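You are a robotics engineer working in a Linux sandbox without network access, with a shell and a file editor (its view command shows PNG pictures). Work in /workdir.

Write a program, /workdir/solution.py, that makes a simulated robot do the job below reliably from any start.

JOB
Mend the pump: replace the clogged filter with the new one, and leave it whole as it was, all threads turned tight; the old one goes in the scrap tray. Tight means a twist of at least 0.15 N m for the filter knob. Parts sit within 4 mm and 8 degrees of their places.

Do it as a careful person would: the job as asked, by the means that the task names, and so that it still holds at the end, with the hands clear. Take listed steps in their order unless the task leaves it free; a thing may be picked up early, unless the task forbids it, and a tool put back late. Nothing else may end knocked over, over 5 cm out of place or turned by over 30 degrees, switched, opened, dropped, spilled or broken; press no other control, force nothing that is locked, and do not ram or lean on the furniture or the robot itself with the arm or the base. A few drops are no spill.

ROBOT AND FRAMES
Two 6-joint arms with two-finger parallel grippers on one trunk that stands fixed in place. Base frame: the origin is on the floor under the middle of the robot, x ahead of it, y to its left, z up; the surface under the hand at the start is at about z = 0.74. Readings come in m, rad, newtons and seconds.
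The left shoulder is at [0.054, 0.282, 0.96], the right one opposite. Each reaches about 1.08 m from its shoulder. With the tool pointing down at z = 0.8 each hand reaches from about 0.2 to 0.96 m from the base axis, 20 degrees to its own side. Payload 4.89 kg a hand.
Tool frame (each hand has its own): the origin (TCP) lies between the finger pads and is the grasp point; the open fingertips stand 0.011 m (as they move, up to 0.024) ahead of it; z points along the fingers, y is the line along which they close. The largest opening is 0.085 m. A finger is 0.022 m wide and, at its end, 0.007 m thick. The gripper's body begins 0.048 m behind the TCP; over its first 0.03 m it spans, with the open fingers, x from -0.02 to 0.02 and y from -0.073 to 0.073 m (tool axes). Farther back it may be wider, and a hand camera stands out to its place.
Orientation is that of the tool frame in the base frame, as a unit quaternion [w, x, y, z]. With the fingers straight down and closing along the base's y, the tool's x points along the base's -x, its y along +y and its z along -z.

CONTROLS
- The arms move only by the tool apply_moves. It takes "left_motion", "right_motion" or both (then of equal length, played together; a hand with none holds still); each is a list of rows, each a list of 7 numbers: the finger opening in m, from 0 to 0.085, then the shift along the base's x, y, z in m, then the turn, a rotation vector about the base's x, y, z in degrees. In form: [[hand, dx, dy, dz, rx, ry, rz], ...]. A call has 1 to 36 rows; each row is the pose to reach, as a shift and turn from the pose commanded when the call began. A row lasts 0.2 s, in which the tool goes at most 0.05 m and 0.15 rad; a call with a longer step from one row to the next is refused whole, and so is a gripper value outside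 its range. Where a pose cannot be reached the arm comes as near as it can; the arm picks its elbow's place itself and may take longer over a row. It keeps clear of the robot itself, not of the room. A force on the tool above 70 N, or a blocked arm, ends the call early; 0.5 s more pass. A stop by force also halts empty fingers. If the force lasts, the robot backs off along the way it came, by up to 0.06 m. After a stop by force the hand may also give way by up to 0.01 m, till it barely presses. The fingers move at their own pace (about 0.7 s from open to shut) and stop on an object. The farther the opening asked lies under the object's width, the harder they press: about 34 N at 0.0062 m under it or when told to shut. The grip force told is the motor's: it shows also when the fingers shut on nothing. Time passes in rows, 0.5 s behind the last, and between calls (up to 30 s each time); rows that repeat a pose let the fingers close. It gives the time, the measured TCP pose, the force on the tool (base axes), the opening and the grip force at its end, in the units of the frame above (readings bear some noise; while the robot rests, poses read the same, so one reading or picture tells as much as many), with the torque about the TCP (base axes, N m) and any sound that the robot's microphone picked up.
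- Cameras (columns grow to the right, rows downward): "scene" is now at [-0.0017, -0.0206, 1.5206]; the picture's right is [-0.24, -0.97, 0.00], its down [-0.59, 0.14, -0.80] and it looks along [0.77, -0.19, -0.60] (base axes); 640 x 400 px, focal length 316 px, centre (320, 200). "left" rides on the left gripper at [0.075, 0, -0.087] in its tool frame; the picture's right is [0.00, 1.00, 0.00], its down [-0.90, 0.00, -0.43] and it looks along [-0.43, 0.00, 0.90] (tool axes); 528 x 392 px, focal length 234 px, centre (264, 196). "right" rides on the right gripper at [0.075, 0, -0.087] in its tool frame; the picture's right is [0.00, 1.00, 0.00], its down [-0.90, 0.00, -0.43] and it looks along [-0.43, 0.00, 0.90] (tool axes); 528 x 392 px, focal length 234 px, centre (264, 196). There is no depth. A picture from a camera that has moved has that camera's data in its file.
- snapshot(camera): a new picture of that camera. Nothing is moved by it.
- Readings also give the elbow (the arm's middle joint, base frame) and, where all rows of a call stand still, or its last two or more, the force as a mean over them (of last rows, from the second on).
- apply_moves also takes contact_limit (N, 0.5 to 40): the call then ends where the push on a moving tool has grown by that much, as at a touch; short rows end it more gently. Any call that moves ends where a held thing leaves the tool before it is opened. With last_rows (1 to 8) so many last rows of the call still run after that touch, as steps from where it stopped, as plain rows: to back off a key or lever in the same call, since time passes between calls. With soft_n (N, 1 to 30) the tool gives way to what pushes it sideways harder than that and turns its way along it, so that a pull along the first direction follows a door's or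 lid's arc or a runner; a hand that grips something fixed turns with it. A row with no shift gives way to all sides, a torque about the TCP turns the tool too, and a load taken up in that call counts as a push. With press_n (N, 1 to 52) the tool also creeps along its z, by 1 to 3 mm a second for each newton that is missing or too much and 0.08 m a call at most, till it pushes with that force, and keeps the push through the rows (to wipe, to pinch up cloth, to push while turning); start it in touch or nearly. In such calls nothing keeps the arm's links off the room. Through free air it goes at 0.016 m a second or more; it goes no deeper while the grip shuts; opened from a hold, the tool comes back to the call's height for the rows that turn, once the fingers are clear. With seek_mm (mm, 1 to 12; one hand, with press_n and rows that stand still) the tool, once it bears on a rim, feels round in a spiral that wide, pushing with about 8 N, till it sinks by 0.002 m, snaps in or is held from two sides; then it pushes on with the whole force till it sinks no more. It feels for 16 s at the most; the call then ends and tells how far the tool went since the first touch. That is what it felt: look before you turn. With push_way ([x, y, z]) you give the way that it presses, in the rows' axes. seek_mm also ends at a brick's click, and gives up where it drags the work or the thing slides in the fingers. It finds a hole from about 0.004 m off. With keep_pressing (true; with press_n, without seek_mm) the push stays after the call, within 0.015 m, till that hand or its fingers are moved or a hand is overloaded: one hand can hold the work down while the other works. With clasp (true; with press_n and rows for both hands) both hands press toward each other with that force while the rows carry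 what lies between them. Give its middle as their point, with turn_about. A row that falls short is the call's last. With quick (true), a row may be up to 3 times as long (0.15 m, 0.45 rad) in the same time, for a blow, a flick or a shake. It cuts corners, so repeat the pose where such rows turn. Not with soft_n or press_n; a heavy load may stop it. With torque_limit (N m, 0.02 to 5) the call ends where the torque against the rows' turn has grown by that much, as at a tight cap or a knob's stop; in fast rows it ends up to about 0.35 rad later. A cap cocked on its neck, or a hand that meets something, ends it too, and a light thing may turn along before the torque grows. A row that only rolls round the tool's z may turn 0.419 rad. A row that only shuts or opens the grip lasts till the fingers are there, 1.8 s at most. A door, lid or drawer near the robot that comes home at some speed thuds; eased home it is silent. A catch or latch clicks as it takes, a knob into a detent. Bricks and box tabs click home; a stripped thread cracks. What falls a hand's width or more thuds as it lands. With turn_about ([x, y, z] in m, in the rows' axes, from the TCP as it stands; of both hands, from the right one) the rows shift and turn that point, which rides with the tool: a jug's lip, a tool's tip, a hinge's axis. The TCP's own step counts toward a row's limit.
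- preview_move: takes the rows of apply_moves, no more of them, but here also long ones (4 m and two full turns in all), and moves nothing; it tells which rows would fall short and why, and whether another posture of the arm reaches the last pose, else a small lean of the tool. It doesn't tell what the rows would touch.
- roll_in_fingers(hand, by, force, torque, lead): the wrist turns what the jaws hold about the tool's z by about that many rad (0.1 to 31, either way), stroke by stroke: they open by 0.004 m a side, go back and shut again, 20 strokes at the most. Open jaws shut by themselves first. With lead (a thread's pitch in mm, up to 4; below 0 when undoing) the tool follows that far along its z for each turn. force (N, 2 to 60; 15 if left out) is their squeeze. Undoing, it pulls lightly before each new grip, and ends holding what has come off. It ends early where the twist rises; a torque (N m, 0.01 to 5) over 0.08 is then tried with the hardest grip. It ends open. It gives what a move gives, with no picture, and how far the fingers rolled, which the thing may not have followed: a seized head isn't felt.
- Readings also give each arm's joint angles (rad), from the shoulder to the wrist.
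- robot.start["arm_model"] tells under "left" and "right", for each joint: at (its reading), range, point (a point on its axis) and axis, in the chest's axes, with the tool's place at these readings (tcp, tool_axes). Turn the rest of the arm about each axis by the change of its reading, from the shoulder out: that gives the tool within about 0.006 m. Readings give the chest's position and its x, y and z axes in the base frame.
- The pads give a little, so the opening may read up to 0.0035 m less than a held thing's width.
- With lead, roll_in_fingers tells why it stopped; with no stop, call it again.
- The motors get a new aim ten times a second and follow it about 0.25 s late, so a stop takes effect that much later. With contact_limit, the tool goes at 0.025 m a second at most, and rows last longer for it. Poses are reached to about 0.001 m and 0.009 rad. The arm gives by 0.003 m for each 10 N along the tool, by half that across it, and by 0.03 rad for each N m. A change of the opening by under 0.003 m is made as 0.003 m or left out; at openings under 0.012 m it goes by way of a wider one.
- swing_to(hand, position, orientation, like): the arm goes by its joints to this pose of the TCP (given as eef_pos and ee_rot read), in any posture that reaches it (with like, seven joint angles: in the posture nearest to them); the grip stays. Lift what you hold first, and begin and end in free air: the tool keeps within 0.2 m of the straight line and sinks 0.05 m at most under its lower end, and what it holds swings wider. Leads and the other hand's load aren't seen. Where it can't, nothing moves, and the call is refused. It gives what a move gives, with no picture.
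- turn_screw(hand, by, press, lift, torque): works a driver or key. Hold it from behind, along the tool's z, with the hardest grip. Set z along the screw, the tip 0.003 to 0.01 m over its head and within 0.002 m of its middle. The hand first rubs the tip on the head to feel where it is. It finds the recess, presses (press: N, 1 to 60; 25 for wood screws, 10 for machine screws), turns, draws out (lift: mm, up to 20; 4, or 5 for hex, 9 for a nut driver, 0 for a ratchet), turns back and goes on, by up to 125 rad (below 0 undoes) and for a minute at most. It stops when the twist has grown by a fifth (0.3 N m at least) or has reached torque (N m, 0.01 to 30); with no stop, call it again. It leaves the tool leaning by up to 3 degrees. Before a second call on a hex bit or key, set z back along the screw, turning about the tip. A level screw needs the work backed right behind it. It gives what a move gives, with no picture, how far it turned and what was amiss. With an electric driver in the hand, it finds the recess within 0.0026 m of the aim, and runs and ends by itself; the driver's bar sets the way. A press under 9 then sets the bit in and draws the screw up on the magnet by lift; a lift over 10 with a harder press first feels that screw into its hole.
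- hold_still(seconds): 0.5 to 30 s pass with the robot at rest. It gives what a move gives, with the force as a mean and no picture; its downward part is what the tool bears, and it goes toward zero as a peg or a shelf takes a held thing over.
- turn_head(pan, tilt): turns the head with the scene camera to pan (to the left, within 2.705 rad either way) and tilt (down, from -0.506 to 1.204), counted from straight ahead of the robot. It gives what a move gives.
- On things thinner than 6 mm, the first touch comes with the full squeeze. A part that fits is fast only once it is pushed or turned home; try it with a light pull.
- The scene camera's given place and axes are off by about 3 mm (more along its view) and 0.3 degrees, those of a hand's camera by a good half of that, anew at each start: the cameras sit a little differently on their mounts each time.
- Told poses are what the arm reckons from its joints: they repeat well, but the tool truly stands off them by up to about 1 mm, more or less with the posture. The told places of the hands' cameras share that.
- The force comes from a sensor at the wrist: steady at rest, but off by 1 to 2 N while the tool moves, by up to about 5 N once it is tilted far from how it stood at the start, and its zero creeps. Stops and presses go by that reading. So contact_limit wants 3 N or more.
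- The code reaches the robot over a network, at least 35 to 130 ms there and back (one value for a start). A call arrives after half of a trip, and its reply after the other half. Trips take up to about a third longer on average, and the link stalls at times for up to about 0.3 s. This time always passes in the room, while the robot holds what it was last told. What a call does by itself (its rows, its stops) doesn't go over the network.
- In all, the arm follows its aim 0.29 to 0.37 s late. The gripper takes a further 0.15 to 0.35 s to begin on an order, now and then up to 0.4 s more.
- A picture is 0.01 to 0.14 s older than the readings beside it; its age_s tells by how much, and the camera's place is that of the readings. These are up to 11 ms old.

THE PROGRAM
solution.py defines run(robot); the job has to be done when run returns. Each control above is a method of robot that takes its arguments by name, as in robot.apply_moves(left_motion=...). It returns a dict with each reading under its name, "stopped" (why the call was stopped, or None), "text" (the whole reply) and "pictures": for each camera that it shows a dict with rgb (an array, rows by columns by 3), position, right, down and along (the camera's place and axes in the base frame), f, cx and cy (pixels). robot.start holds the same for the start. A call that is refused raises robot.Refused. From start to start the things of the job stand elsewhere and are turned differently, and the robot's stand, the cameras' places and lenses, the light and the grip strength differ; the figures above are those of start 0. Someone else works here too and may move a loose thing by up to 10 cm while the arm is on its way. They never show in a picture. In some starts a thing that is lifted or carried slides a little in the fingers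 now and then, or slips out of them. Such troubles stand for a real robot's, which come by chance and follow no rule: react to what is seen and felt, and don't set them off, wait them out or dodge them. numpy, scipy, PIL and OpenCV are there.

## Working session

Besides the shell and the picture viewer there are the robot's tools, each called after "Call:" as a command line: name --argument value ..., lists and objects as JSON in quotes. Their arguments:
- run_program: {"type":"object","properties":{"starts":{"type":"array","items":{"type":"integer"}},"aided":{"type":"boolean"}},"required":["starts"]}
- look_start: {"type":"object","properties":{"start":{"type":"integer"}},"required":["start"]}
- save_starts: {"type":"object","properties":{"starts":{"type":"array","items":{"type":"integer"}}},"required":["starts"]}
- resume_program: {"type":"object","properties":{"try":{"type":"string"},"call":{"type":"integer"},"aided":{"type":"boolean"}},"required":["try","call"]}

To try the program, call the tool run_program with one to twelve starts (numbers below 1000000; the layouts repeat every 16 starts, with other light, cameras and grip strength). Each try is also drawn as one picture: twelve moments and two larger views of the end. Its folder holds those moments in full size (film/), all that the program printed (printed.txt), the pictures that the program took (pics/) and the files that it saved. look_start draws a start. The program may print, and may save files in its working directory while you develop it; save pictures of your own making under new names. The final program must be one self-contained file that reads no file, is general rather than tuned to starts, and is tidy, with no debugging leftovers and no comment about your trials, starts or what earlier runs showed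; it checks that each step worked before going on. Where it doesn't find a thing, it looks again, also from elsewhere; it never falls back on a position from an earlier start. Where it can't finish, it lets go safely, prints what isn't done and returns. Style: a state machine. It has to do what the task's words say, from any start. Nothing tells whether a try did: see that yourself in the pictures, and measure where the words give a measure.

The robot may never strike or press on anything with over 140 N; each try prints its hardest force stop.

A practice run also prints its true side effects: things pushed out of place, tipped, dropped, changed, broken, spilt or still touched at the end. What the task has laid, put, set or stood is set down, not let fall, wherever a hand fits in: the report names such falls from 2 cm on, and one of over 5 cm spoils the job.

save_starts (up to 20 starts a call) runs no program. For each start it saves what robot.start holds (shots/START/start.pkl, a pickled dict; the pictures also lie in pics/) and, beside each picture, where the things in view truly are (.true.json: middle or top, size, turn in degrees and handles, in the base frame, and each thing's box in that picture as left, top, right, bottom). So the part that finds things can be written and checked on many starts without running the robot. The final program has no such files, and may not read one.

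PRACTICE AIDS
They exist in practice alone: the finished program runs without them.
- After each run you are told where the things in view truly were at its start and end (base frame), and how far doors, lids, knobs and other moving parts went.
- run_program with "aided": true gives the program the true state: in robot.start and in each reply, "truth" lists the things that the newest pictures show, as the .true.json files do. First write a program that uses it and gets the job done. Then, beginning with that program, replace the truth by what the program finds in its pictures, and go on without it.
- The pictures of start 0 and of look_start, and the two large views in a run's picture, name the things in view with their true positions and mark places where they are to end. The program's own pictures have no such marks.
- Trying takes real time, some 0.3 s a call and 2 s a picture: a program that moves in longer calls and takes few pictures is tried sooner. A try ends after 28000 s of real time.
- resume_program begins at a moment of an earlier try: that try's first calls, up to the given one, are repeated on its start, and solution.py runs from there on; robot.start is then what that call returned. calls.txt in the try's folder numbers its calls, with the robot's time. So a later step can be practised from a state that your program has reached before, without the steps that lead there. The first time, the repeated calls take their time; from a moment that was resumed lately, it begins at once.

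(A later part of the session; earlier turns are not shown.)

```bash
cd /workdir && cat dev/ctl.py | head -520
```

```text
# ---------------------------------------------------------------- moving

DOWN = np.diag([-1., 1., -1.])      # tool axes in a hand frame: the base frame, for a hand that points down
WIDE = .085
BRISK, GENTLE, CREEP = .04, .01, .003   # metres a row


class Setback(Exception):
    """A step did not work out; the job goes on from a fresh look."""


class GiveUp(Exception):
    """The job cannot be finished."""


class Stance(NamedTuple):
    """A TCP pose: yaw about the vertical, then a forward tilt of the fingers, in degrees."""
    position: np.ndarray
    yaw: float = 0.
    tilt: float = 0.

    @property
    def frame(self):
        return Rotation.from_euler('ZY', [self.yaw, -self.tilt], degrees=True).as_matrix()

    def shifted(self, by):
        return self._replace(position=self.position + by)

    def raised(self, by):
        return self.shifted(by * UP)

    def carry(self, points):
        """Base coordinates of points given in the hand frame."""
        return self.position + points @ self.frame.T

    def toward(self, goal, pace, swing=7.):
        """Even steps to the goal."""
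        count = int(max(1, np.ceil(np.linalg.norm(goal.position - self.position) / pace),
                        np.ceil(np.hypot(goal.yaw - self.yaw, goal.tilt - self.tilt) / swing)))
        return [Stance(*(a + (b - a) * i / count for a, b in zip(self, goal))) for i in range(1, count + 1)]


@dataclass
class Load:
    """What a hand holds, in the hand frame."""
    part: Part
    pose: Pose
    jaws: Jaws
    marks: np.ndarray = None    # where it showed in the picture when it was gripped
    caged: bool = False         # the cage may hang under the end plate
    slid: bool = False

    @property
    def shape(self):
        """The part as the fingers leave it: felt is squashed between them."""
        squash = (self.jaws.holding + .001) / (2 * self.part.radius) if self.part in (OLD, NEW) else 1.
        return replace(self.part, points=self.part.points * [1, squash, 1])

    @property
    def points(self):
        points = placed(self.shape.points[::4], self.pose)
        return np.vstack([points, placed(CAGE.points[::4], cage_under(self.pose))]) if self.caged else points

    @property
    def margin(self):
        """Room to leave under it."""
        return .024 if self.slid else .01


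def cage_under(plate):
    return Pose(plate.centre - plate.axis * (PLATE.height + CAGE.height) / 2, plate.axis)


def lattice(x, y, z, cell):
    return corners(*(np.linspace(a, b, int(np.ceil((b - a) / cell)) + 1) for a, b in (x, y, z)))


@lru_cache
def gripper_body(opening):
    """Points that fill the fingers, the gripper, its camera and the wrist (hand frame)."""
    tip, half = tip_ahead(opening), opening / 2
    side = np.vstack([lattice((-.011, .011), (half, half + .007), (tip - .007, tip), .008),
                      lattice((-.011, .011), (half, half + .013), (tip - .04, tip - .007), .012),
                      lattice((-.018, .018), (half, half + .033), (tip - .055, tip - .043), .012),
                      lattice((-.02, .02), (0, .075), (-.1, -.06), .02)])
    return np.vstack([side, side * [1, -1, 1], lattice((-.057, .04), (-.038, .038), (-.2, -.08), .025),
                      lattice((.04, .1), (-.02, .02), (-.125, -.08), .02),
                      lattice((-.05, .05), (-.05, .05), (-.36, -.22), .035)]) @ DOWN


class Hand:
    """One arm: its reach, its moves, its camera and its load."""

    def __init__(self, robot, side):
        self.robot, self.side, self.reply = robot, side, robot.start
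        model, chest = robot.start['arm_model'][side], np.array(robot.start['chest position'])
        joints, axes = np.array(model['point']) + chest, np.array(model['axis'])
        self.shoulder = joints[0]
        self.offset = (joints[6] - joints[0]) @ axes[1]
        self.arm = sum(np.linalg.norm(np.cross(joints[b] - joints[a], axes[1])) for a, b in ((1, 3), (3, 4)))
        self.wrist = abs((joints[6] - joints[5]) @ axes[5])
        self.tool = abs((np.array(model['tcp']) + chest - joints[5]) @ axes[6])
        self.rest = Stance(np.array([.48, np.copysign(.42, self.shoulder[1]), 1.08]))
        self.opening, self.load, self.mount = WIDE, None, np.zeros(3)
        self.resync()

    def read(self, name):
        return np.array(self.reply[f'{self.side}_{name}'])

    @property
    def position(self):
        return self.read('eef_pos')

    @property
    def frame(self):
        return Rotation.from_quat(np.roll(self.read('ee_rot'), -1)).as_matrix() @ DOWN

    def resync(self):
        """Take the measured pose for the commanded one."""
        frame, joints = self.frame, np.degrees(self.read('joint angles'))
        yaw, near = np.degrees(np.arctan2(-frame[0, 1], frame[1, 1])), joints[0] - joints[6]
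        tilt = np.degrees(np.arctan2(frame[2, 0], frame[2, 2]))
        self.aim, self.aim_frame = Stance(self.position, near + (yaw - near + 180) % 360 - 180, tilt), frame

    def heading(self, wrist):
        """Direction (rad) of the arm's plane that puts the wrist at this place."""
        way = wrist - self.shoulder
        return np.arctan2(way[1], way[0]) - np.arcsin(np.clip(self.offset / np.hypot(*way[:2]), -1, 1))

    def unwound(self, stance):
        """The same stance with its yaw counted within the wrist's range."""
        near = np.degrees(self.heading(stance.position))
        return stance._replace(yaw=near + (stance.yaw - near + 180) % 360 - 180)

    def slack(self, stance):
        """How far a stance lies inside the arm's reach and the wrist's range; below 0 if outside."""
        frame = stance.frame
        wrist = stance.position + self.tool * frame[:, 2]
        heading = self.heading(wrist)
        normal = np.array([-np.sin(heading), np.cos(heading), 0])
        link = unit(np.cross(normal, frame[:, 2]))
        stretch = np.linalg.norm(wrist - self.shoulder - self.offset * normal - self.wrist * link)
        roll = max(abs(np.arctan2(link @ frame[:, 1], link @ frame[:, 0])),
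                   abs(np.radians(stance.yaw) - self.heading(stance.position)))
        return min(self.arm - stretch, stretch - .25, .2 * (2.8 - roll), .3 * (.85 - abs(normal @ frame[:, 2])))

    def call(self, control, **arguments):
        """Run one control; gives why it stopped, if it did."""
        self.reply = getattr(self.robot, control)(**arguments)
        return self.reply['stopped']

    def play(self, steps, **options):
        rows = [[self.opening, *(step.position - self.aim.position),
                 *Rotation.from_matrix(step.frame @ self.aim_frame.T).as_rotvec(degrees=True)] for step in steps]
        stopped = self.call('apply_moves', **{f'{self.side}_motion': np.array(rows).tolist()}, **options)
        if stopped or 'press_n' in options:
            self.resync()
        else:
            self.aim, self.aim_frame = steps[-1], steps[-1].frame
        return stopped

    def move(self, way, pace=GENTLE, **options):
        """Go through the stances; gives whether something stopped the hand on the way."""
        steps = [self.aim]
        for goal in way:
            steps += steps[-1].toward(goal, pace)
        steps = steps[1:] + steps[-1:]
        stopped = None
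        while steps and not stopped:
            stopped, steps = self.play(steps[:36], **options), steps[36:]
            self.check_grip()
        if not stopped and not options:
            error = self.position - self.aim.position
            self.aim = self.aim.shifted(error if np.linalg.norm(error) > .003 else .4 * error)
        return bool(stopped)

    def feel(self, goal, force=4., pace=CREEP):
        """Move until the goal or a touch; gives the way that is left."""
        self.move([goal], pace, contact_limit=force)
        return float(np.linalg.norm(goal.position - self.position))

    def grip(self, opening):
        if abs(opening - self.opening) > .001:
            self.opening = opening
            self.play([self.aim])

    def wait(self, seconds):
        self.call('hold_still', seconds=seconds)

    def holds(self, jaws):
        return abs(self.read('gripper_width') - jaws.holding) < .003

    def check_grip(self):
        if self.load and self.read('gripper_width') < self.load.jaws.holding - .003:
            part, self.load = self.load.part, None
            raise Setback(f'the {part.name} slipped out of the fingers')

    def body(self):
        points = gripper_body(self.opening if self.load is None else self.load.jaws.holding)
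        return points if self.load is None else np.vstack([points, self.load.points])

    def carried(self):
        """The load's pose in the base frame."""
        return Pose(self.position + self.frame @ self.load.pose.centre, self.frame @ self.load.pose.axis)

    def lowest(self):
        return (self.position + self.load.points @ self.frame.T)[:, 2].min()

    def stance_for(self, load, place, level, yaw, tilt):
        """The stance that puts a load over a place with its underside on a level."""
        frame = Stance(place, yaw, tilt).frame
        lowest = (load.points @ frame.T)[:, 2].min()
        return self.unwound(Stance((place - frame @ load.pose.centre) * FLAT + (level - lowest) * UP, yaw, tilt))

    def look(self):
        tool = self.frame @ DOWN
        picture = Picture(self.robot.snapshot(camera=self.side)['pictures'][self.side], tool @ self.mount)
        return picture.without(*(self.position + body @ tool.T for body in gripper_shades(self.read('gripper_width'))))

    def track(self, picture):
        """Where the ends of the load show in the picture, and whether they were made out."""
        picture, shape = picture.seen_from(self.position, self.frame), self.load.shape
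        pose, score = fit(picture, shape, self.load.pose, [.002 * EX, .001 * EY, .002 * UP], [.05 * EY], bore=True)
        marks = picture.project(placed(corners([0], [0], [-shape.height / 2, shape.height / 2]), pose))
        holed = facing_end(picture, pose) in shape.bores and bore_darkness(picture, shape, pose) > .25
        return marks, holed or score > .45

    def take_hold(self, part, pose, jaws):
        """Note how a part that rests at this pose sits in the shut fingers."""
        picture, frame = self.look(), self.frame
        centre = (pose.centre - self.position) @ frame
        self.load = Load(part, Pose(centre * [1, 0, 1], pose.axis @ frame), jaws)
        level = [shift @ frame for shift in level_shifts(.002)]
        found, score = fit(picture.seen_from(self.position, frame), self.load.shape, self.load.pose, level, bore=True)
        if score > .4:
            self.load.pose = found
        self.load.marks = self.track(picture)[0]

    def check_load(self):
        """Look whether the load has slid in the fingers; gives the picture."""
        picture = self.look()
        marks, clear = self.track(picture)
        if not clear or np.linalg.norm(marks - self.load.marks, axis=1).max() > 3:
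            self.load.slid = True
        return picture

    def cage_hangs(self, picture):
        """Whether the cage has come along under the end plate in the fingers."""
        picture = picture.seen_from(self.position, self.frame).without(placed(1.08 * PLATE.points, self.load.pose))
        return fit(picture, CAGE, cage_under(self.load.pose), level_shifts(.001), reach=3.)[1] > .4


def jaws_for(part, pose):
    return PLATE_RIM if part is PLATE and pose.axis[2] < 0 else part.jaws


def bearing(direction):
    return np.degrees(np.arctan2(direction[1], direction[0]))


def lying(pose):
    return abs(pose.axis[2]) < .3


def grasp_stance(part, pose, yaw, tilt):
    """The stance that puts the pads on a resting part from above."""
    frame = Stance(pose.centre, yaw, tilt).frame
    tips = underside(part, pose) + (part.radius - .008 if lying(pose) else part.tips) + .011 * abs(frame[2, 0])
    point = (pose.centre - .008 * frame[:, 2]) * FLAT + tips * UP
    return Stance(point + tip_ahead(jaws_for(part, pose).holding) * frame[:, 2], yaw, tilt)


def tipping_stance(part, pose, yaw, tilts):
    """The slanted grip that keeps the fingertips off the table both before and after the part is tipped."""
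    point = pose.centre + .005 * UP * (part is PLATE)
    heights = np.array([point[2] - underside(part, pose), part.height / 2 if lying(pose) else part.radius])
    sin, cos = np.sin(np.radians(tilts)), np.cos(np.radians(tilts))
    aside, depth = np.linalg.solve(np.stack([sin, -cos], 1), .002 - heights + .011 * abs(sin))
    tips = [np.clip(aside, -.005, .005), 0, tip_ahead(jaws_for(part, pose).holding) - min(depth, .008)]
    return Stance(point + Stance(point, yaw, tilts[0]).frame @ tips, yaw, tilts[0])


# ---------------------------------------------------------------- the bench

class Bench:
    """Where things were last seen, and the room that they leave."""

    def __init__(self, pump, tray):
        self.pump, self.tray = pump, tray
        self.stack = [OLD, CAGE, PLATE, KNOB]
        self.loose = {}

    def in_tray(self, place, room=.05):
        return np.abs(place - self.tray)[:2].max() < room

    def level(self, place):
        if self.in_tray(place):
            return TRAY_FLOOR
        return BOARD if (np.abs(place - self.pump)[:2] < (.095, .26)).all() else TABLE

    def levels(self, place, reach):
        return {self.level(place + offset) for offset in circle(reach, 0, 8)}

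    def in_the_open(self, place):
        """Whether a loose part can rest here: on the table, and neither in the nest nor behind the leaflet."""
        x, y = np.abs(place - self.pump)[:2] * [np.sign(place[0] - self.pump[0]), 1]
        return -.4 < x < (.11 if y < .33 else .3) and y < .62 and max(abs(x), y) > .045

    def covered(self):
        """Whether the end plate stands on the cage, off the pump."""
        return PLATE in self.loose and CAGE in self.loose and span(self.loose[PLATE].centre, self.loose[CAGE].centre) < .01

    def note(self, part, pose):
        self.loose[part] = pose
        if part is PLATE and underside(part, pose) > self.level(pose.centre) + .03:
            self.loose[CAGE] = cage_under(pose)

    def clearance(self, points, above=0., but=()):
        """Least distance from the points to the things whose tops lie above a level."""
        q, z = points - self.pump, points[:, 2]

        def square(offset):
            return np.abs(offset[:, :2]).max(1)

        columns = [(np.full(len(z), -1.), TABLE), (np.maximum(abs(q[:, 0]) - .095, abs(q[:, 1]) - .26), BOARD),
                   (square(q) - .041, NEST_TOP), (square(q) - .028, BODY_TOP), (square(q - .042 * EX) - .015, .81),
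                   (np.hypot(q[:, 0], q[:, 1]) - .025, .889 if KNOB in self.stack else ROD_TIP),
                   (abs(square(points - self.tray) - .052) - .003, .776)]
        for part, pose in self.loose.items():
            if part not in but:
                reach = np.hypot(part.radius, part.height / 2 * lying(pose))
                columns.append((np.linalg.norm((points - pose.centre)[:, :2], axis=1) - reach,
                                2 * pose.centre[2] - underside(part, pose)))
        leaflet = np.maximum(.89 * (.113 - q[:, 0]) + .45 * (z - TABLE), abs(q[:, 1]) - .31)
        return min(leaflet.min(), *(np.maximum(aside, z - top).min() for aside, top in columns if top > above))

    def sightings(self, picture, part, middle, reach):
        """(score, pose) of what may be the loose part round a place, best first."""
        others = [placed(other.points, pose) for other, pose in self.loose.items()
                  if other is not part and {other, part} != {PLATE, CAGE}]
        picture = picture.without(self.pump + corners((-.042, .042), (-.042, .042), (BOARD, NEST_TOP)),
                                  self.pump + corners((-.029, .029), (-.029, .029), (NEST_TOP, BODY_TOP)),
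                                  *(placed(other.points, standing(other, self.pump, other.seat)) for other in self.stack),
                                  *others)
        found = []
        open_spots = [spot for spot in spots(picture, part, middle, reach, BOARD + part.height / 2)
                      if self.in_the_open(spot - .015 * unit((spot - picture.origin) * FLAT)) or self.in_the_open(spot)]
        for spot in open_spots[:6]:
            pixels = np.clip(.008 * picture.f / np.linalg.norm(spot - picture.origin), 3, 12)
            for level in self.levels(spot, .025):
                guesses = list(resting_poses(picture, part, spot, level))
                if part is PLATE and CAGE not in self.stack:
                    guesses.append(next(resting_poses(picture, part, spot, level + CAGE.height)))
                for guess in guesses:
                    pose, score = settle(picture, part, guess, pixels)
                    if self.in_the_open(pose.centre) and level in self.levels(pose.centre, .004):
                        found.append((score, pose))
        return sorted(found, key=lambda sighting: -sighting[0])

    def read_stack(self, picture):
        """What is on the rod, from the bottom up; a filter inside the cage is taken from memory."""
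        def score(part):
            pose = standing(part, self.pump, part.seat + .002 * (part is KNOB))
            return fit(picture, part, pose, level_shifts(.0005) + [.0015 * UP], reach=4.)[1]

        stack = []
        for part, least in ((KNOB, .4), (PLATE, .55), (CAGE, .3)):
            if score(part) > (least if stack or part is not CAGE else .6):
                stack.insert(0, part)
                picture = picture.without(placed(1.08 * part.points, standing(part, self.pump, part.seat)))
        if stack:
            return [part for part in self.stack if part in (OLD, NEW)] + stack
        if score(OLD) < .6:
            return []
        red, _, blue = picture.colour(self.pump + circle(.012, OLD.seat + OLD.height))
        return [OLD if red - blue > .27 else NEW]


# ---------------------------------------------------------------- the job

class State(Enum):
    FIND_PUMP = auto()
    CALIBRATE = auto()
    INSPECT = auto()
    SEARCH = auto()
    UNSCREW = auto()
    TAKE_OFF = auto()
    PARK = auto()
    SCRAP = auto()
    FETCH = auto()
    STAND_UP = auto()
    FIT = auto()
    TIGHTEN = auto()
    RECOVER = auto()
    FINISH = auto()
    DONE = auto()


class Job:
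    """The state machine: each state is the method of its name and gives the next state."""

    MOST_STEPS = 160
    TWIST = .25     # N m on the knob

    def __init__(self, robot):
        self.robot = robot
        self.hands = [Hand(robot, 'left'), Hand(robot, 'right')]
        self.main = self.hand = self.bench = self.part = None
        self.tight = self.calibrated = False
        self.refuted = []

    def run(self):
        state, trouble = State.FIND_PUMP, None
        for _ in range(self.MOST_STEPS):
            try:
                state = getattr(self, state.name.lower())()
            except (Setback, self.robot.Refused) as setback:
                print(f'Setback: {setback}')
                state, trouble = State.RECOVER, setback
            if state is State.DONE:
                return
        raise GiveUp(f'too many setbacks, the last: {trouble}')

    # -- ways and plans

    def use(self, hand):
        """Make this the working hand; the other one goes out of its way."""
        if self.hand not in (None, hand):
            self.travel(self.hand.rest)
        self.hand = hand

    def travel(self, goal, opening=None):
        """Take the working hand to a stance over all that stands between; a load is kept low."""
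        hand = self.hand
        margin = hand.load.margin - .002 if hand.load else .01
        hand.opening = opening or hand.opening
        body, way = hand.body(), [hand.aim] + hand.aim.toward(goal, .015)
        heights = np.array([step.position[2] for step in way])
        if hand.load:
            heights[1:-1] = heights.min()
        for i, step in enumerate(way):
            points = step.carry(body) - step.position[2] * UP
            while heights[i] < 1.1 and self.bench.clearance(points + heights[i] * UP) < margin:
                heights[i] += .004
        apart = np.abs(np.subtract.outer(range(len(way)), range(len(way))))
        heights = (heights - .02 * np.maximum(apart - 1, 0)).max(1)
        way = [step.raised(z - step.position[2]) for step, z in zip(way, heights)]
        if hand.load:
            blocked = hand.move(way + [goal], .02, contact_limit=10)
        else:
            blocked = hand.move(way[:-1:2] + [way[-1], goal], BRISK)
        if blocked or np.linalg.norm(hand.position - goal.position) > .02:
            raise Setback('the hand did not get where it was sent')
        if np.linalg.norm(hand.position - goal.position) > .003:
            hand.move([goal])

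    def merit(self, hand, part, pose, stances):
        """How well a hand can work at these stances by a loose part; None if it cannot."""
        slack = min(hand.slack(stance.raised(rise)) for stance in stances for rise in (0, .06))
        if slack < .006 or (pose.centre[1] - hand.shoulder[1]) * -np.sign(hand.shoulder[1]) > .5:
            return None
        body, floor = gripper_body(jaws_for(part, pose).open), underside(part, pose) + .003
        room = min(self.bench.clearance(stance.carry(body), floor, [part]) for stance in stances)
        return None if room < -.004 else 1000 * min(room, .012) + 100 * min(slack, .03) + 4 * (hand is self.main)

    def plan_grasp(self, part, pose):
        """The best hand and stance to pick a loose part up from above."""
        yaws = bearing(pose.axis) + np.array([0, 180]) if lying(pose) else range(-180, 180, 15)
        plans = []
        for hand, yaw, tilt in product(self.hands, yaws, (0, 12, 24, -12, -24)[:5 if lying(pose) else 3]):
            stance = hand.unwound(grasp_stance(part, pose, yaw, tilt))
            merit = self.merit(hand, part, pose, [stance])
            if merit is not None:
                serves = part is OLD and self.tray_stance(hand, self.load_at(part, pose, stance), tilt) is not None
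                plans.append((merit + 10 * serves - .015 * abs(stance.yaw) - .3 * abs(tilt), hand, stance))
        if not plans:
            self.forget(part)
            raise Setback(f'the {part.name} lies where no hand gets at it')
        return max(plans, key=lambda plan: plan[0])[1:]

    def plan_tip(self, part, pose):
        """The best hand, stance and final tilt to tip a toppled part over where it lies, or None."""
        turns = ((-62, 48),) if part is PLATE else ((35, -55), (-55, 35))
        plans = []
        for hand, tilts in product(self.hands, turns):
            for yaw in [bearing(-np.sign(tilts[0]) * pose.axis)] if lying(pose) else range(-180, 180, 30):
                stance = hand.unwound(tipping_stance(part, pose, yaw, tilts))
                after = hand.stance_for(self.load_at(part, pose, stance), pose.centre, underside(part, pose), yaw, tilts[1])
                merit = self.merit(hand, part, pose, [stance, stance._replace(tilt=0).raised(.02), after])
                if merit is not None and merit > 12:
                    plans.append((merit - .015 * abs(stance.yaw), hand, stance, tilts[1]))
        return max(plans, key=lambda plan: plan[0])[1:] if plans else None

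    @staticmethod
    def load_at(part, pose, stance):
        return Load(part, Pose((pose.centre - stance.position) @ stance.frame, pose.axis @ stance.frame), jaws_for(part, pose))

    def tray_stance(self, hand, load, tilt):
        """The stance in which a hand sets its load into the tray, or None if it cannot reach."""
        stance = hand.stance_for(load, self.bench.tray, TRAY_FLOOR, 0, tilt)
        return stance if min(hand.slack(stance), hand.slack(stance.raised(.06))) > .008 else None

    def free_places(self):
        """Places on the table in front of the board that are clear of the other parts, nearest first."""
        places = [self.bench.pump + [x, y, 0] for x in (-.15, -.24) for y in (0, .09, -.09, .18, -.18)]
        return [place for place in places if all(span(place, pose.centre) > .085 for pose in self.bench.loose.values())]

    # -- handling

    def forget(self, part):
        self.refuted.append((part, self.bench.loose.pop(part).centre))

    def examine(self, part):
        """Look at a loose part from close by until it is seen at rest where it was expected."""
        for _ in range(8):
            pose = self.bench.loose[part]
            hand, stance = self.plan_grasp(part, pose)
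            self.use(hand)
```

```bash
cd /workdir && sed -n 515,910p dev/ctl.py
```

```text
    def examine(self, part):
        """Look at a loose part from close by until it is seen at rest where it was expected."""
        for _ in range(8):
            pose = self.bench.loose[part]
            hand, stance = self.plan_grasp(part, pose)
            self.use(hand)
            self.travel(stance.raised(.045), jaws_for(part, pose).open)
            sightings = self.bench.sightings(hand.look(), part, pose.centre, .17)
            if not sightings or sightings[0][0] < .5:
                self.forget(part)
                raise Setback(f'the {part.name} is not where it was')
            found = sightings[0][1]
            self.bench.note(part, found)
            if np.linalg.norm(found.centre - pose.centre) < .003 and abs(found.axis @ pose.axis) > .99:
                return found
            hand.wait(1.)
        raise Setback(f'the {part.name} does not keep still')

    def close_in(self, part, pose, stance):
        """Bring the open fingers down round a part."""
        self.travel(stance.raised(.045), jaws_for(part, pose).open)
        if self.hand.feel(stance, 6., GENTLE) > .003:
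            raise Setback(f'the fingers met something above the {part.name}')

    def clasp(self, part, pose):
        hand, jaws = self.hand, jaws_for(part, pose)
        hand.grip(jaws.shut)
        hand.wait(1.)
        if not hand.holds(jaws):
            raise Setback(f'the fingers did not get the {part.name}')
        hand.take_hold(part, pose, jaws)

    def pick_up(self, part, hand, stance):
        """Grip a loose part and lift it a little."""
        pose = self.bench.loose[part]
        self.use(hand)
        self.close_in(part, pose, stance)
        found, score = fit(hand.look(), part, pose, level_shifts(.002) + [.001 * UP], reach=8.)
        if score < .35 or span(found.centre, pose.centre) > .004:
            raise Setback(f'the {part.name} has moved')
        self.clasp(part, pose)
        covered = part is PLATE and self.bench.covered()
        del self.bench.loose[part]
        hand.move([hand.aim.raised(.05 if covered else .018)])
        picture = hand.check_load()
        if covered and hand.cage_hangs(picture):
            hand.load.caged = True
            del self.bench.loose[CAGE]

    def lift_off_rod(self):
        """Draw the held part straight up until the picture shows it clear of the rod."""
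        hand = self.hand
        self.bench.stack.pop()
        for _ in range(4):
            rise = ROD_TIP + hand.load.margin - hand.lowest()
            if rise < .002:
                return
            hand.move([hand.aim.raised(rise)])
            hand.check_load()
        raise Setback(f'the {hand.load.part.name} does not come off the rod')

    def release(self):
        """Open the fingers; gives what they held and where it was."""
        hand = self.hand
        load, pose, hand.load = hand.load, hand.carried(), None
        hand.grip(load.jaws.open)
        return load, pose

    def set_down(self, place, yaw, tilt):
        """Lower the load onto a place until it bears, let go and draw back."""
        hand, level = self.hand, self.bench.level(place)
        self.travel(hand.stance_for(hand.load, place, level, yaw, tilt).raised(hand.load.margin + .002))
        if hand.load.caged:
            hand.load.caged = hand.cage_hangs(hand.look())
        goal = hand.stance_for(hand.load, place, level, yaw, tilt)
        for _ in range(2):
            left = hand.feel(goal.raised(-.006), 3.5)
            if left < .01:
                break
        if left > .006 + hand.load.margin:
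            raise Setback(f'something is in the way of the {hand.load.part.name}')
        load, pose = self.release()
        axis = unit(pose.axis * FLAT) if lying(pose) else np.sign(pose.axis[2]) * UP
        z = level + CAGE.height * load.caged + (load.part.radius if lying(pose) else load.part.height / 2)
        self.bench.note(load.part, Pose(pose.centre * FLAT + z * UP, axis))
        hand.move([hand.aim.raised(.045)], .02)

    def slide_on(self, seat):
        """Lower the load along the rod; gives whether it got down to its seat."""
        hand = self.hand
        for attempt in range(6):
            hand.feel(hand.aim.raised(seat - .003 - hand.lowest()))
            if hand.lowest() < seat + .0025:
                return True
            if attempt % 2 == 0 and hand.lowest() < ROD_TIP - .004:
                twists = [hand.aim._replace(yaw=hand.aim.yaw + turn) for turn in (6, 12, 6, 0, -6, -12, -6, 0)]
                hand.play(twists, press_n=6)
            else:
                hand.play([hand.aim] * 2, press_n=6, seek_mm=3)
            hand.check_grip()
        return hand.lowest() < seat + .0025

    def overview(self, place):
        """A picture of the surroundings of a place from well above it."""
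        hand = max(self.hands, key=lambda h: 0.1 * (h is self.main) - abs(place[1] - h.shoulder[1]) / 3)
        stance = Stance(place * FLAT + [-.06, 0, 1.03])
        while hand.slack(stance) < .01 and stance.position[0] > .4:
            stance = stance.shifted(-.02 * EX)
        self.use(hand)
        self.travel(stance, WIDE)
        return hand.look()

    def scene(self):
        return Picture(self.robot.snapshot(camera='scene')['pictures']['scene'])

    def vantage_points(self):
        """Pictures in which to look for a part, from the pump outward."""
        pump = self.bench.pump
        yield self.overview(pump), pump, .36
        yield self.overview(pump - .2 * EX), pump - .2 * EX, .36
        self.travel(self.hand.rest)
        yield self.scene(), pump, .68
        for x, y in product((-.2, 0.), (.3, -.3)):
            yield self.overview(pump + [x, y, 0]), pump + [x, y, 0], .36

    def locate_pump(self, picture):
        pump, score = pump_by_label(picture, self.bench.pump)
        if score > .5:
            self.bench.pump = pump
        return score > .5

    # -- states

    def find_pump(self):
        for hand in self.hands:
            hand.move([hand.rest], BRISK)
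        for pan in (None, 0., .35, -.35):
            if pan is not None:
                self.robot.turn_head(pan=pan, tilt=.75)
            picture = self.scene()
            pump, likeness = find_pump(picture, .75 * EX, .5)
            tray = find_tray(picture, pump, .45)
            if likeness > .4 and tray is not None:
                self.bench = Bench(pump, tray)
                self.main = max(self.hands, key=lambda h: h.slack(Stance(pump + .93 * UP)))
                return State.CALIBRATE
        raise GiveUp('the pump and the scrap tray were not found')

    def calibrate(self):
        """Turn the camera round the pump to learn the pump's axis and how the camera sits on the hand."""
        bench, hand = self.bench, self.main
        pump, likeness = find_pump(self.overview(bench.pump), bench.pump, .12)
        if likeness < .35:
            raise Setback('the pump is not where it seemed to be')
        bench.pump, views = pump, []
        for yaw, z in ((0, .98), (80, .935), (-80, .935), (0, .92)):
            self.travel(Stance(pump + z * UP, yaw), WIDE)
            picture = hand.look().without(placed(KNOB.points * [1.25, 1.25, 1], standing(KNOB, pump, KNOB.seat)))
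            views.append((picture, hand.frame @ DOWN))
        pump, mount, score = calibrate(views, pump)
        if score < .5:
            raise Setback('the end plate was not made out')
        bench.pump, hand.mount, self.calibrated = pump, hand.mount + mount, True
        return State.INSPECT

    def inspect(self):
        """See what is on the pump and choose the next step."""
        bench = self.bench
        self.use(self.main)
        for offset in ([0, 0, .93], [-.02, 0, .95], [-.04, 0, .93]):
            self.travel(Stance(bench.pump + offset), WIDE)
            picture = self.main.look()
            if self.locate_pump(picture):
                break
        else:
            raise Setback('the pump was not made out')
        tray = find_tray(picture, bench.tray, .15)
        bench.tray = bench.tray if tray is None else tray
        bench.stack = bench.read_stack(picture)
        for part in bench.stack:
            bench.loose.pop(part, None)
        for part in [OLD] + MENDED:
            if part not in bench.stack and part not in bench.loose:
                self.part = part
                return State.SEARCH
        if OLD in bench.loose and not bench.in_tray(bench.loose[OLD].centre, .04):
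            return State.SCRAP
        if bench.stack != MENDED[:len(bench.stack)]:
            return State.UNSCREW if bench.stack[-1] is KNOB else State.TAKE_OFF
        if bench.stack != MENDED:
            return State.FETCH
        return State.FINISH if self.tight else State.TIGHTEN

    def search(self):
        part = self.part
        for least in (.65, .5):
            for picture, middle, reach in self.vantage_points():
                for score, pose in self.bench.sightings(picture, part, middle, reach):
                    if score > least and not any(part is p and span(pose.centre, place) < .02 for p, place in self.refuted):
                        self.bench.note(part, pose)
                        return State.INSPECT
            self.refuted.clear()
        raise GiveUp(f'the {part.name} was not found')

    def unscrew(self):
        hand, pose = self.main, standing(KNOB, self.bench.pump, KNOB.seat)
        self.close_in(KNOB, pose, grasp_stance(KNOB, pose, 0, 0))
        self.tight, start = False, hand.position
        for force in (20, 20, 30, 40):
            stopped = hand.call('roll_in_fingers', hand=hand.side, by=-31, force=force, lead=-1.)
            hand.resync()
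            hand.opening = float(hand.read('gripper_width'))
            if stopped and 'come off' in stopped:
                break
        if not (stopped and 'come off' in stopped and hand.holds(KNOB.jaws)):
            raise Setback('the knob did not come off its thread')
        hand.opening = KNOB.jaws.shut
        hand.take_hold(KNOB, Pose(pose.centre + (hand.position[2] - start[2] - .001) * UP, UP), KNOB.jaws)
        self.lift_off_rod()
        return State.PARK

    def take_off(self):
        part = self.bench.stack[-1]
        pose = standing(part, self.bench.pump, part.seat)
        self.close_in(part, pose, grasp_stance(part, pose, 0, 0))
        self.clasp(part, pose)
        self.hand.load.caged = part is PLATE and CAGE in self.bench.stack
        self.lift_off_rod()
        return State.SCRAP if part is OLD else State.PARK

    def park(self):
        """Stand the load on a free place where the hand that needs it next can take it."""
        hand, tilt = self.hand, round(self.hand.aim.tilt)
        takers = self.hands if hand.load.part is OLD else [self.main]
        for place, yaw in product(self.free_places(), (0, 90, -90, 150, -150)):
            stance = hand.stance_for(hand.load, place, TABLE, yaw, tilt)
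            if hand.slack(stance.raised(.06)) > .02 and all(h.slack(Stance(place + .86 * UP)) > .02 for h in takers):
                self.set_down(place, yaw, tilt)
                return State.INSPECT
        raise GiveUp(f'there is no room for the {hand.load.part.name}')

    def scrap(self):
        if self.hand.load is None:
            self.pick_up(OLD, *self.plan_grasp(OLD, self.examine(OLD)))
        hand, tilt = self.hand, round(self.hand.aim.tilt)
        if self.tray_stance(hand, hand.load, tilt) is None:
            return State.PARK
        self.set_down(self.bench.tray, 0, tilt)
        return State.INSPECT

    def fetch(self):
        """Pick up the next part of the pump; it is fitted only from an upright, unslid grip of the main hand."""
        wanted = MENDED[len(self.bench.stack)]
        part = self.part = PLATE if wanted is CAGE and self.bench.covered() else wanted
        pose = self.examine(part)
        if part is not wanted and not self.bench.covered() or part is CAGE and self.bench.covered():
            return State.FETCH
        if pose.axis[2] < .9:
            return State.STAND_UP
        hand, stance = self.plan_grasp(part, pose)
        self.pick_up(part, hand, stance)
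        ready = hand is self.main and stance.tilt == 0 and not hand.load.slid and (part is wanted or hand.load.caged)
        return State.FIT if ready else State.PARK

    def stand_up(self):
        """Tip a toppled part a quarter turn toward upright, or first move it to where there is room for that."""
        part = self.part
        pose = self.bench.loose[part]
        plan = self.plan_tip(part, pose)
        if plan:
            hand, stance, tilt = plan
            self.pick_up(part, hand, stance)
            self.set_down(pose.centre, stance.yaw, tilt)
            return State.FETCH
        hand, stance = self.plan_grasp(part, pose)
        self.pick_up(part, hand, stance)
        for place, yaw in product(self.free_places()[::-1], (0, 45, -45, 90, -90, 135, -135)):
            goal = hand.stance_for(hand.load, place, TABLE, yaw, stance.tilt)
            there = Pose(goal.carry(hand.load.pose.centre), goal.frame @ hand.load.pose.axis)
            if hand.slack(goal.raised(.06)) > .02 and self.plan_tip(part, there):
                self.set_down(place, yaw, stance.tilt)
                return State.FETCH
        return State.PARK

    def fit(self):
        """Bring the load over the rod, line it up by the picture and lower it home."""
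        hand, bench, load = self.hand, self.bench, self.hand.load
        self.travel(hand.stance_for(load, bench.pump, ROD_TIP + .012, 0, 0))
        picture = hand.check_load()
        if load.slid or not self.locate_pump(picture) or load.caged and not hand.cage_hangs(picture):
            return State.PARK
        for gap in (.006, .002):
            miss = (bench.pump - hand.carried().centre) * FLAT
            hand.feel(hand.aim.shifted(miss + (ROD_TIP + gap - hand.lowest()) * UP))
        if load.part is KNOB:
            hand.feel(hand.aim.raised(-.008))
            hand.load = None
            bench.stack.append(KNOB)
            return State.TIGHTEN
        seated = self.slide_on(CAGE.seat if load.caged else load.part.seat)
        bench.stack += [CAGE] * load.caged + [load.part]
        if not seated and hand.lowest() > ROD_TIP - .004:
            self.lift_off_rod()
            return State.PARK
        self.release()
        hand.move([Stance(hand.aim.position * FLAT + .92 * UP)], .02)
        return State.INSPECT

    def tighten(self):
        """Run the knob down its thread, then turn it by hand until the wrist feels the twist."""
        hand, pose = self.main, standing(KNOB, self.bench.pump, KNOB.seat)
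        if hand.position[2] > .91:
            self.close_in(KNOB, pose, grasp_stance(KNOB, pose, 0, 0).raised(.002))
        for _ in range(3):
            stopped = hand.call('roll_in_fingers', hand=hand.side, by=31, force=20, lead=1., torque=.2)
            hand.resync()
            hand.opening = float(hand.read('gripper_width'))
            if stopped:
                break
        hand.grip(KNOB.jaws.open + .005)
        hand.move([hand.aim.raised(.03)])
        self.close_in(KNOB, pose, grasp_stance(KNOB, pose, 0, 0))
        hand.grip(KNOB.jaws.shut)
        hand.wait(1.)
        zero, twist = -hand.read('ft_torque')[2], 0.
        while twist < self.TWIST and hand.aim.yaw > -100:
            hand.play([hand.aim._replace(yaw=hand.aim.yaw - 3)] * 2)
            twist = hand.read('ft_torque')[2] + zero
        self.tight = twist >= self.TWIST and hand.holds(KNOB.jaws)
        hand.grip(KNOB.jaws.open)
        hand.move([hand.aim.raised(.035)])
        return State.INSPECT if self.tight else State.UNSCREW

    def recover(self):
        """After a setback: stand a load down, or open and rise, and let things come to rest."""
        hand = self.hand
        if not self.calibrated:
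            return State.FIND_PUMP
        if hand.load:
            hand.load.slid = True
            hand.move([hand.aim.raised(.02)])
            return State.PARK
        hand.grip(min(WIDE, max(hand.opening, float(hand.read('gripper_width')) + .02)))
        hand.move([hand.aim.raised(.04)], .02)
        hand.wait(2.)
        return State.INSPECT

    def finish(self):
        """See that the clogged filter lies in the tray, and take the hands away."""
        bench = self.bench
        picture = self.overview((bench.pump + bench.tray) / 2)
        tray = find_tray(picture, bench.tray, .2)
        bench.tray = bench.tray if tray is None else tray
        sightings = bench.sightings(picture, OLD, bench.tray, .1)
        if not any(score > .5 and bench.in_tray(pose.centre, .04) for score, pose in sightings):
            del bench.loose[OLD]
            return State.INSPECT
        self.travel(self.hand.rest)
        return State.DONE

    # -- giving up

    def let_go(self):
        """Set down what is still held and lift the hand away."""
        hand = self.hand
        if hand is None:
            return
        if hand.load:
            hand.load = None
            hand.feel(hand.aim.raised(TABLE + .02 - hand.position[2]), pace=GENTLE)
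        hand.grip(min(WIDE, float(hand.read('gripper_width')) + .02))
        hand.move([hand.aim._replace(position=hand.aim.position * FLAT + .96 * UP), hand.rest], .02)

    def undone(self):
        stack, loose = (self.bench.stack, self.bench.loose) if self.bench else ([], {})
        steps = [f'fitting the {part.name}' for i, part in enumerate(MENDED) if stack[:i + 1] != MENDED[:i + 1]]
        if OLD not in loose or not self.bench.in_tray(loose[OLD].centre):
            steps.insert(0, 'scrapping the clogged filter')
        return steps + ['tightening the knob'] * (not self.tight)


def run(robot):
    job = Job(robot)
    try:
        job.run()
        print('The pump is mended and the clogged filter is in the scrap tray.')
    except GiveUp as reason:
        print(f'Giving up: {reason}. Not done: {", ".join(job.undone()) or "the last check"}.')
        with suppress(robot.Refused):
            job.let_go()
```

```bash
cd /workdir && cat dev/log.py dev/mk.sh dev/data.py /tmp/t11.py; cat dev/at.py dev/mont.py dev/crop.py dev/pk.py
```

```text
# ======== development logging only
import pickle, time, traceback
_N = {'knob': 'filter knob', 'plate': 'filter end plate', 'cage': 'filter cage', 'old': 'clogged filter', 'new': 'new filter', 'tray': 'scrap tray', 'pump': 'bath water pump'}
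_G = dict(truth={}, n=0, state='start', calls=0, job=None, t=0, last=None)
_KEY = {KNOB: 'knob', PLATE: 'plate', CAGE: 'cage', OLD: 'old', NEW: 'new'}
np.set_printoptions(precision=4, suppress=True, linewidth=200)
class Spy:
    def __init__(s, robot):
        s._r, s.start, s.Refused = robot, robot.start, robot.Refused; s._note(robot.start); _G['last'] = robot.start
    def _note(s, r):
        for t in r.get('truth') or []: _G['truth'][t['name']] = t
    def __getattr__(s, name):
        f = getattr(s._r, name)
        def call(**kw):
            r = f(**kw); s._note(r); _G['calls'] += 1
            if name == 'snapshot':
                _G['n'] += 1; job = _G['job']; cam = kw['camera']; h = job and job.hand
                extra = dict(mount={x.side: x.mount for x in job.hands}, pump=job.bench and job.bench.pump, tray=job.bench and job.bench.tray,
                             stack=job.bench and [_KEY[p] for p in job.bench.stack], loose=job.bench and {_KEY[p]: tuple(q) for p, q in job.bench.loose.items()},
                             load=h and h.load and (_KEY[h.load.part], tuple(h.load.pose), h.load.marks)) if job else {}
                pickle.dump(dict(pic=r['pictures'][cam], truth=dict(_G['truth']), side=cam, call=_G['calls'], read={k: v for k, v in _G['last'].items() if k not in ('pictures', 'truth', 'arm_model')}, **extra),
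                            open('%03d_%s%s.pkl' % (_G['n'], _G['state'], '_scene' * (cam == 'scene')), 'wb'))
            elif 't' in r:
                _G['t'] = r['t']; _G['last'] = r
                heard = [l for l in r['text'].split('\n') if 'heard' in l]
                if r['stopped'] or heard:
                    side = kw.get('hand') or ('left' if 'left_motion' in kw else 'right')
                    print('   #%d t%.0f' % (_G['calls'], r['t']), name[:5], [k for k in kw if k in ('press_n', 'seek_mm')] or '', str(r['stopped']).split('): ')[-1][:48], *heard, r[side + '_eef_pos'], r[side + '_force'])
            return r
        return call
def _true(n):
    t = _G['truth'].get(_N[n]); return t and (np.array(t['centre']), t['tilt'])
def _wrap(cls, name, before=None, after=None):
    f = getattr(cls, name)
    def g(self, *a, **k):
        if before: before(self, *a)
        r = f(self, *a, **k)
        if after: after(self, r, *a)
        return r
    setattr(cls, name, g)
def _enter(name):
    def before(job):
        _G['state'] = name; _G['job'] = job
        if name != 'inspect': print('%s #%d t%.0f p%d' % (name.upper(), _G['calls'], _G['t'], _G['n']), (job.hand.load.part.name if job.hand and job.hand.load else job.part.name if name in ('search', 'stand_up') else ''))
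    return before
for _s in State:
    if _s is not State.DONE: _wrap(Job, _s.name.lower(), _enter(_s.name.lower()))
def _err(n, c): t = _true(n); return '' if not t else 'err %s tilt %s' % (np.round((c - t[0]) * 1e3, 1), t[1])
_wrap(Job, 'inspect', after=lambda j, r: print('inspect p%d' % _G['n'], [_KEY[p] for p in j.bench.stack], j.bench.pump[:2], _err('pump', j.bench.pump + [.014, 0, .812])))
_wrap(Job, 'calibrate', after=lambda j, r: print('   main', j.main.side, 'mount', j.main.mount * 1e3))
_wrap(Bench, 'sightings', after=lambda b, r, pic, part, *a: print('   sight p%d' % _G['n'], _KEY[part], *(['%.2f' % r[0][0], r[0][1].centre.round(3), r[0][1].axis.round(2), _err(_KEY[part], r[0][1].centre), 'next %.2f' % max([s for s, q in r if q.axis @ r[0][1].axis < .9 or span(q.centre, r[0][1].centre) > .01] + [0])] if r else [])))
_wrap(Hand, 'take_hold', after=lambda h, r, part, *a: print('   hold', _KEY[part], h.side, 'yaw %.0f tilt %.0f' % h.aim[1:], h.read('gripper_width'), h.read('grip_force'), h.load.pose.centre * 1e3, _err(_KEY[part], h.carried().centre)))
def _checked(h, pic):
    marks, clear = h.track(pic); d = np.linalg.norm(marks - h.load.marks, axis=1).max()
    print('   load p%d shift %.1f' % (_G['n'], d), 'SLID' * h.load.slid, '' if clear else 'unclear', _err(_KEY[h.load.part], h.carried().centre))
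_wrap(Hand, 'check_load', after=_checked)
_wrap(Hand, 'cage_hangs', after=lambda h, r, pic: print('   cage hangs', r))
_wrap(Job, 'slide_on', before=lambda j, seat: print('   miss', ((j.hand.carried().centre - j.bench.pump)[:2] * 1e3).round(1)), after=lambda j, r, seat: print('   seated', r, '%.1f' % ((j.hand.lowest() - seat) * 1e3)))
_wrap(Job, 'tighten', after=lambda j, r: print('   tight', j.tight, 'yaw %.0f' % j.hand.aim.yaw))
_run = run
def main(robot): _run(robot)
def run(robot):
    t = time.process_time()
    try: main(Spy(robot))
    except Exception: print(traceback.format_exc())
    print('END t%.0f cpu %.0f' % (_G['t'], time.process_time() - t)); print(' ' * 1500)
#!/bin/sh
# mk.sh [extra files]: vis + ctl + extras -> solution.py
cd /workdir; cat dev/vis.py dev/ctl.py "$@" > solution.py; cat dev/vis.py dev/ctl.py > dev/sol.py; python -c "import ast;ast.parse(open('solution.py').read())"; wc -l solution.py
import pickle,glob,numpy as np
NAMES = {'knob': 'filter knob', 'plate': 'filter end plate', 'cage': 'filter cage', 'old': 'clogged filter', 'new': 'new filter', 'tray': 'scrap tray', 'pump': 'bath water pump'}
RUNS=sorted(glob.glob('/workdir/runs/008_*')+glob.glob('/workdir/runs/012_*'))
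def load(f):
    d=pickle.load(open(f,'rb')); t=d['truth']
    if isinstance(t,list): t={x['name']:x for x in t}
    d['t']={n:t[m] for n,m in NAMES.items() if m in t}; d['f']=f; d['name']='/'.join(f.split('/')[-2:])[:-4]
    return d
def each(pat,runs=None):
    for r in runs or RUNS:
        for f in sorted(glob.glob(r+'/*'+pat+'.pkl')): yield load(f)
def proj(p,X):
    c=np.asarray(X,float)-p['position']; z=c@p['along']
    return np.stack([p['cx']+p['f']*(c@p['right'])/z,p['cy']+p['f']*(c@p['down'])/z],-1)
from scipy.spatial.transform import Rotation
def hand(d):
    r=d['read']; s=d['side']; q=r[s+'_ee_rot']
    return np.array(r[s+'_eef_pos']),Rotation.from_quat([q[1],q[2],q[3],q[0]]).as_matrix(),r[s+'_gripper_width']
def picture(V,d,off=np.zeros(3)):
    if 'scene' in d['f']: return V.Picture(d['pic'])
    p,R,w=hand(d); return V.Picture(d['pic'],R@off).without(*[p+b@R.T for b in V.gripper_shades(w)])
def draw(V,d,pic,items,half=50,sc=3,text='',at=None):
    import cv2
    from PIL import Image, ImageDraw
    c=pic.project(items[0][1].centre if at is None else at); x0,y0=int(c[0]-half),int(c[1]-half)
    rgb=d['pic']['rgb'].astype(float); rgb=255*(rgb/255)**.75; rgb[pic.clear==0]=rgb[pic.clear==0]*.7+[0,50,0]
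    im=Image.fromarray(rgb.clip(0,255).astype(np.uint8)).crop((x0,y0,x0+2*half,y0+2*half)).resize((int(2*half*sc),)*2,Image.BICUBIC); D=ImageDraw.Draw(im)
    for part,pose in items:
        pts,_=V.outline(pic,V.placed(part.points,pose),60)
        pts=np.vstack([pts,V.end_ring(pic,part,pose,.0035)[::5]])
        for u,v in (pic.project(pts)-[x0,y0]+.5)*sc: D.rectangle((u-.5,v-.5,u+.5,v+.5),fill=(255,0,255))
    D.text((2,2),d['name'][4:]+'\n'+text,fill=(255,255,0)); return im
def sheet(ims,cols,out):
    from PIL import Image
    w=ims[0].width; h=ims[0].height; W=Image.new('RGB',(w*cols,h*((len(ims)+cols-1)//cols)))
    for k,i in enumerate(ims): W.paste(i,((k%cols)*w,(k//cols)*h))
    W.save(out)
import sys; sys.path.insert(0,'/workdir/dev')
from data import *
import sol as V, time
from sol import *
np.set_printoptions(precision=1,suppress=True,linewidth=250,floatmode='fixed',sign=' ')
cal=pickle.load(open('/tmp/cal.pkl','rb')); PART=dict(knob=KNOB,plate=PLATE,cage=CAGE,old=OLD,new=NEW); A={}; ims=[]
for n,pats in dict(new=['001_survey','new_near','survey_scene'],knob=['knob_parked','knob_near','knob_lost*','mid_scene'],plate=['plate_near','plate_lost2','mid_scene'],cage=['cage_near'],old=['old_parked','end2','mid_scene']).items():
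  for pat in pats:
    for d in each(pat):
        side,off,p=cal[d['f'].rsplit('/',1)[0]]; part=PART[n]
        pic=picture(V,d,off*(d['side']==side)); b=Bench(p,p+[.02,-.185,0]); c=np.array(d['t'][n]['centre'])
        b.stack=[PART[k] for k in PART if span(np.array(d['t'][k]['centre']),p)<.01]
        b.loose={PART[k]:Pose(np.array(d['t'][k]['centre']),UP) for k in PART if PART[k] not in b.stack}
        t=time.time(); r=b.sightings(pic,part,*((p,.68) if 'scene' in d['f'] else (c+[.01,.013,0],.17 if 'surv' not in pat else .36))); t=time.time()-t
        s,pose=r[0] if r else (0,Pose(c*0,UP)); nxt=max([s2 for s2,q in r if q.axis@pose.axis<.9 or span(q.centre,pose.centre)>.01]+[0]); e=np.linalg.norm(pose.centre-c)*1e3
        ok=e<(15 if 'scene' in d['f'] else 4) and (abs(np.degrees(np.arccos(pose.axis[2]))-d['t'][n]['tilt'])<10 or 'scene' in d['f'])
        if ok: A.setdefault((n,pat),[]).append([s,s-nxt,e,t])
        if not ok or 'lost' in pat or s<.6:
            print(d['name'],n,'%.2f next %.2f'%(s,nxt),(pose.centre-c)*1e3,pose.axis,d['t'][n]['tilt'])
            if r: ims.append(draw(V,d,pic,[(part,pose)],40,2.5,'%.2f'%s))
np.set_printoptions(precision=2)
for k,a in A.items(): a=np.array(a); print(k,len(a),a.min(0),a.max(0))
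sheet(ims[:24],8,'/workdir/m1.png')
import sys,pickle,numpy as np
from PIL import Image, ImageDraw
NAMES = {'knob': 'filter knob', 'plate': 'filter end plate', 'cage': 'filter cage', 'old': 'clogged filter', 'new': 'new filter', 'tray': 'scrap tray', 'pump': 'bath water pump'}
# usage: at.py out scale cols half part:file ...
out=sys.argv[1]; sc=float(sys.argv[2]); cols=int(sys.argv[3]); h=int(sys.argv[4]); ims=[]
for a in sys.argv[5:]:
    n,f=a.split(':'); d=pickle.load(open(f,'rb')); p=d['pic']; t=d['truth']
    if isinstance(t,list): t={x['name']:x for x in t}
    c=np.array(t[NAMES[n]]['centre'])-p['position']; z=c@p['along']
    u,v=p['cx']+p['f']*(c@p['right'])/z,p['cy']+p['f']*(c@p['down'])/z
    i=Image.fromarray(p['rgb']).crop((int(u-h),int(v-h),int(u+h),int(v+h))).resize((int(2*h*sc),)*2,Image.BICUBIC)
    ImageDraw.Draw(i).text((3,3),'/'.join(f.split('/')[-2:])[-36:-4]+' %s'%t[NAMES[n]]['tilt'],fill=(255,255,0)); ims.append(i)
w=ims[0].width
W=Image.new('RGB',(w*cols,w*((len(ims)+cols-1)//cols)))
for k,i in enumerate(ims): W.paste(i,((k%cols)*w,(k//cols)*w))
W.save(out)
import sys
from PIL import Image
# usage: mont.py out scale cols files...
out=sys.argv[1]; sc=float(sys.argv[2]); cols=int(sys.argv[3]); fs=sys.argv[4:]
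ims=[Image.open(f).convert('RGB') for f in fs]
ims=[i.resize((int(i.width*sc),int(i.height*sc)),Image.LANCZOS) for i in ims]
w=max(i.width for i in ims); h=max(i.height for i in ims)
W=Image.new('RGB',(w*cols,h*((len(ims)+cols-1)//cols)))
for k,i in enumerate(ims): W.paste(i,((k%cols)*w,(k//cols)*h))
W.save(out)
import sys
from PIL import Image, ImageDraw
# usage: crop.py out scale cols x0,y0,x1,y1 files...
out=sys.argv[1]; sc=float(sys.argv[2]); cols=int(sys.argv[3]); box=[int(v) for v in sys.argv[4].split(',')]; fs=sys.argv[5:]
ims=[Image.open(f).convert('RGB').crop(box) for f in fs]
ims=[i.resize((int(i.width*sc),int(i.height*sc)),Image.BICUBIC) for i in ims]
w=max(i.width for i in ims); h=max(i.height for i in ims)
W=Image.new('RGB',(w*cols,h*((len(ims)+cols-1)//cols)))
for k,i in enumerate(ims):
    ImageDraw.Draw(i).text((3,3),'/'.join(fs[k].split('/')[-2:])[-32:],fill=(255,255,0))
    W.paste(i,((k%cols)*w,(k//cols)*h))
W.save(out)
import sys,pickle
from PIL import Image, ImageDraw
# usage: pk.py out scale cols x0,y0,x1,y1 pkl-files...
out=sys.argv[1]; sc=float(sys.argv[2]); cols=int(sys.argv[3]); box=[int(v) for v in sys.argv[4].split(',')]; fs=sys.argv[5:]
ims=[Image.fromarray(pickle.load(open(f,'rb'))['pic']['rgb']).crop(box) for f in fs]
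ims=[i.resize((int(i.width*sc),int(i.height*sc)),Image.BICUBIC) for i in ims]
w=max(i.width for i in ims); h=max(i.height for i in ims)
W=Image.new('RGB',(w*cols,h*((len(ims)+cols-1)//cols)))
for k,i in enumerate(ims):
    ImageDraw.Draw(i).text((3,3),'/'.join(fs[k].split('/')[-2:])[-40:-4],fill=(255,255,0))
    W.paste(i,((k%cols)*w,(k//cols)*h))
W.save(out)
```

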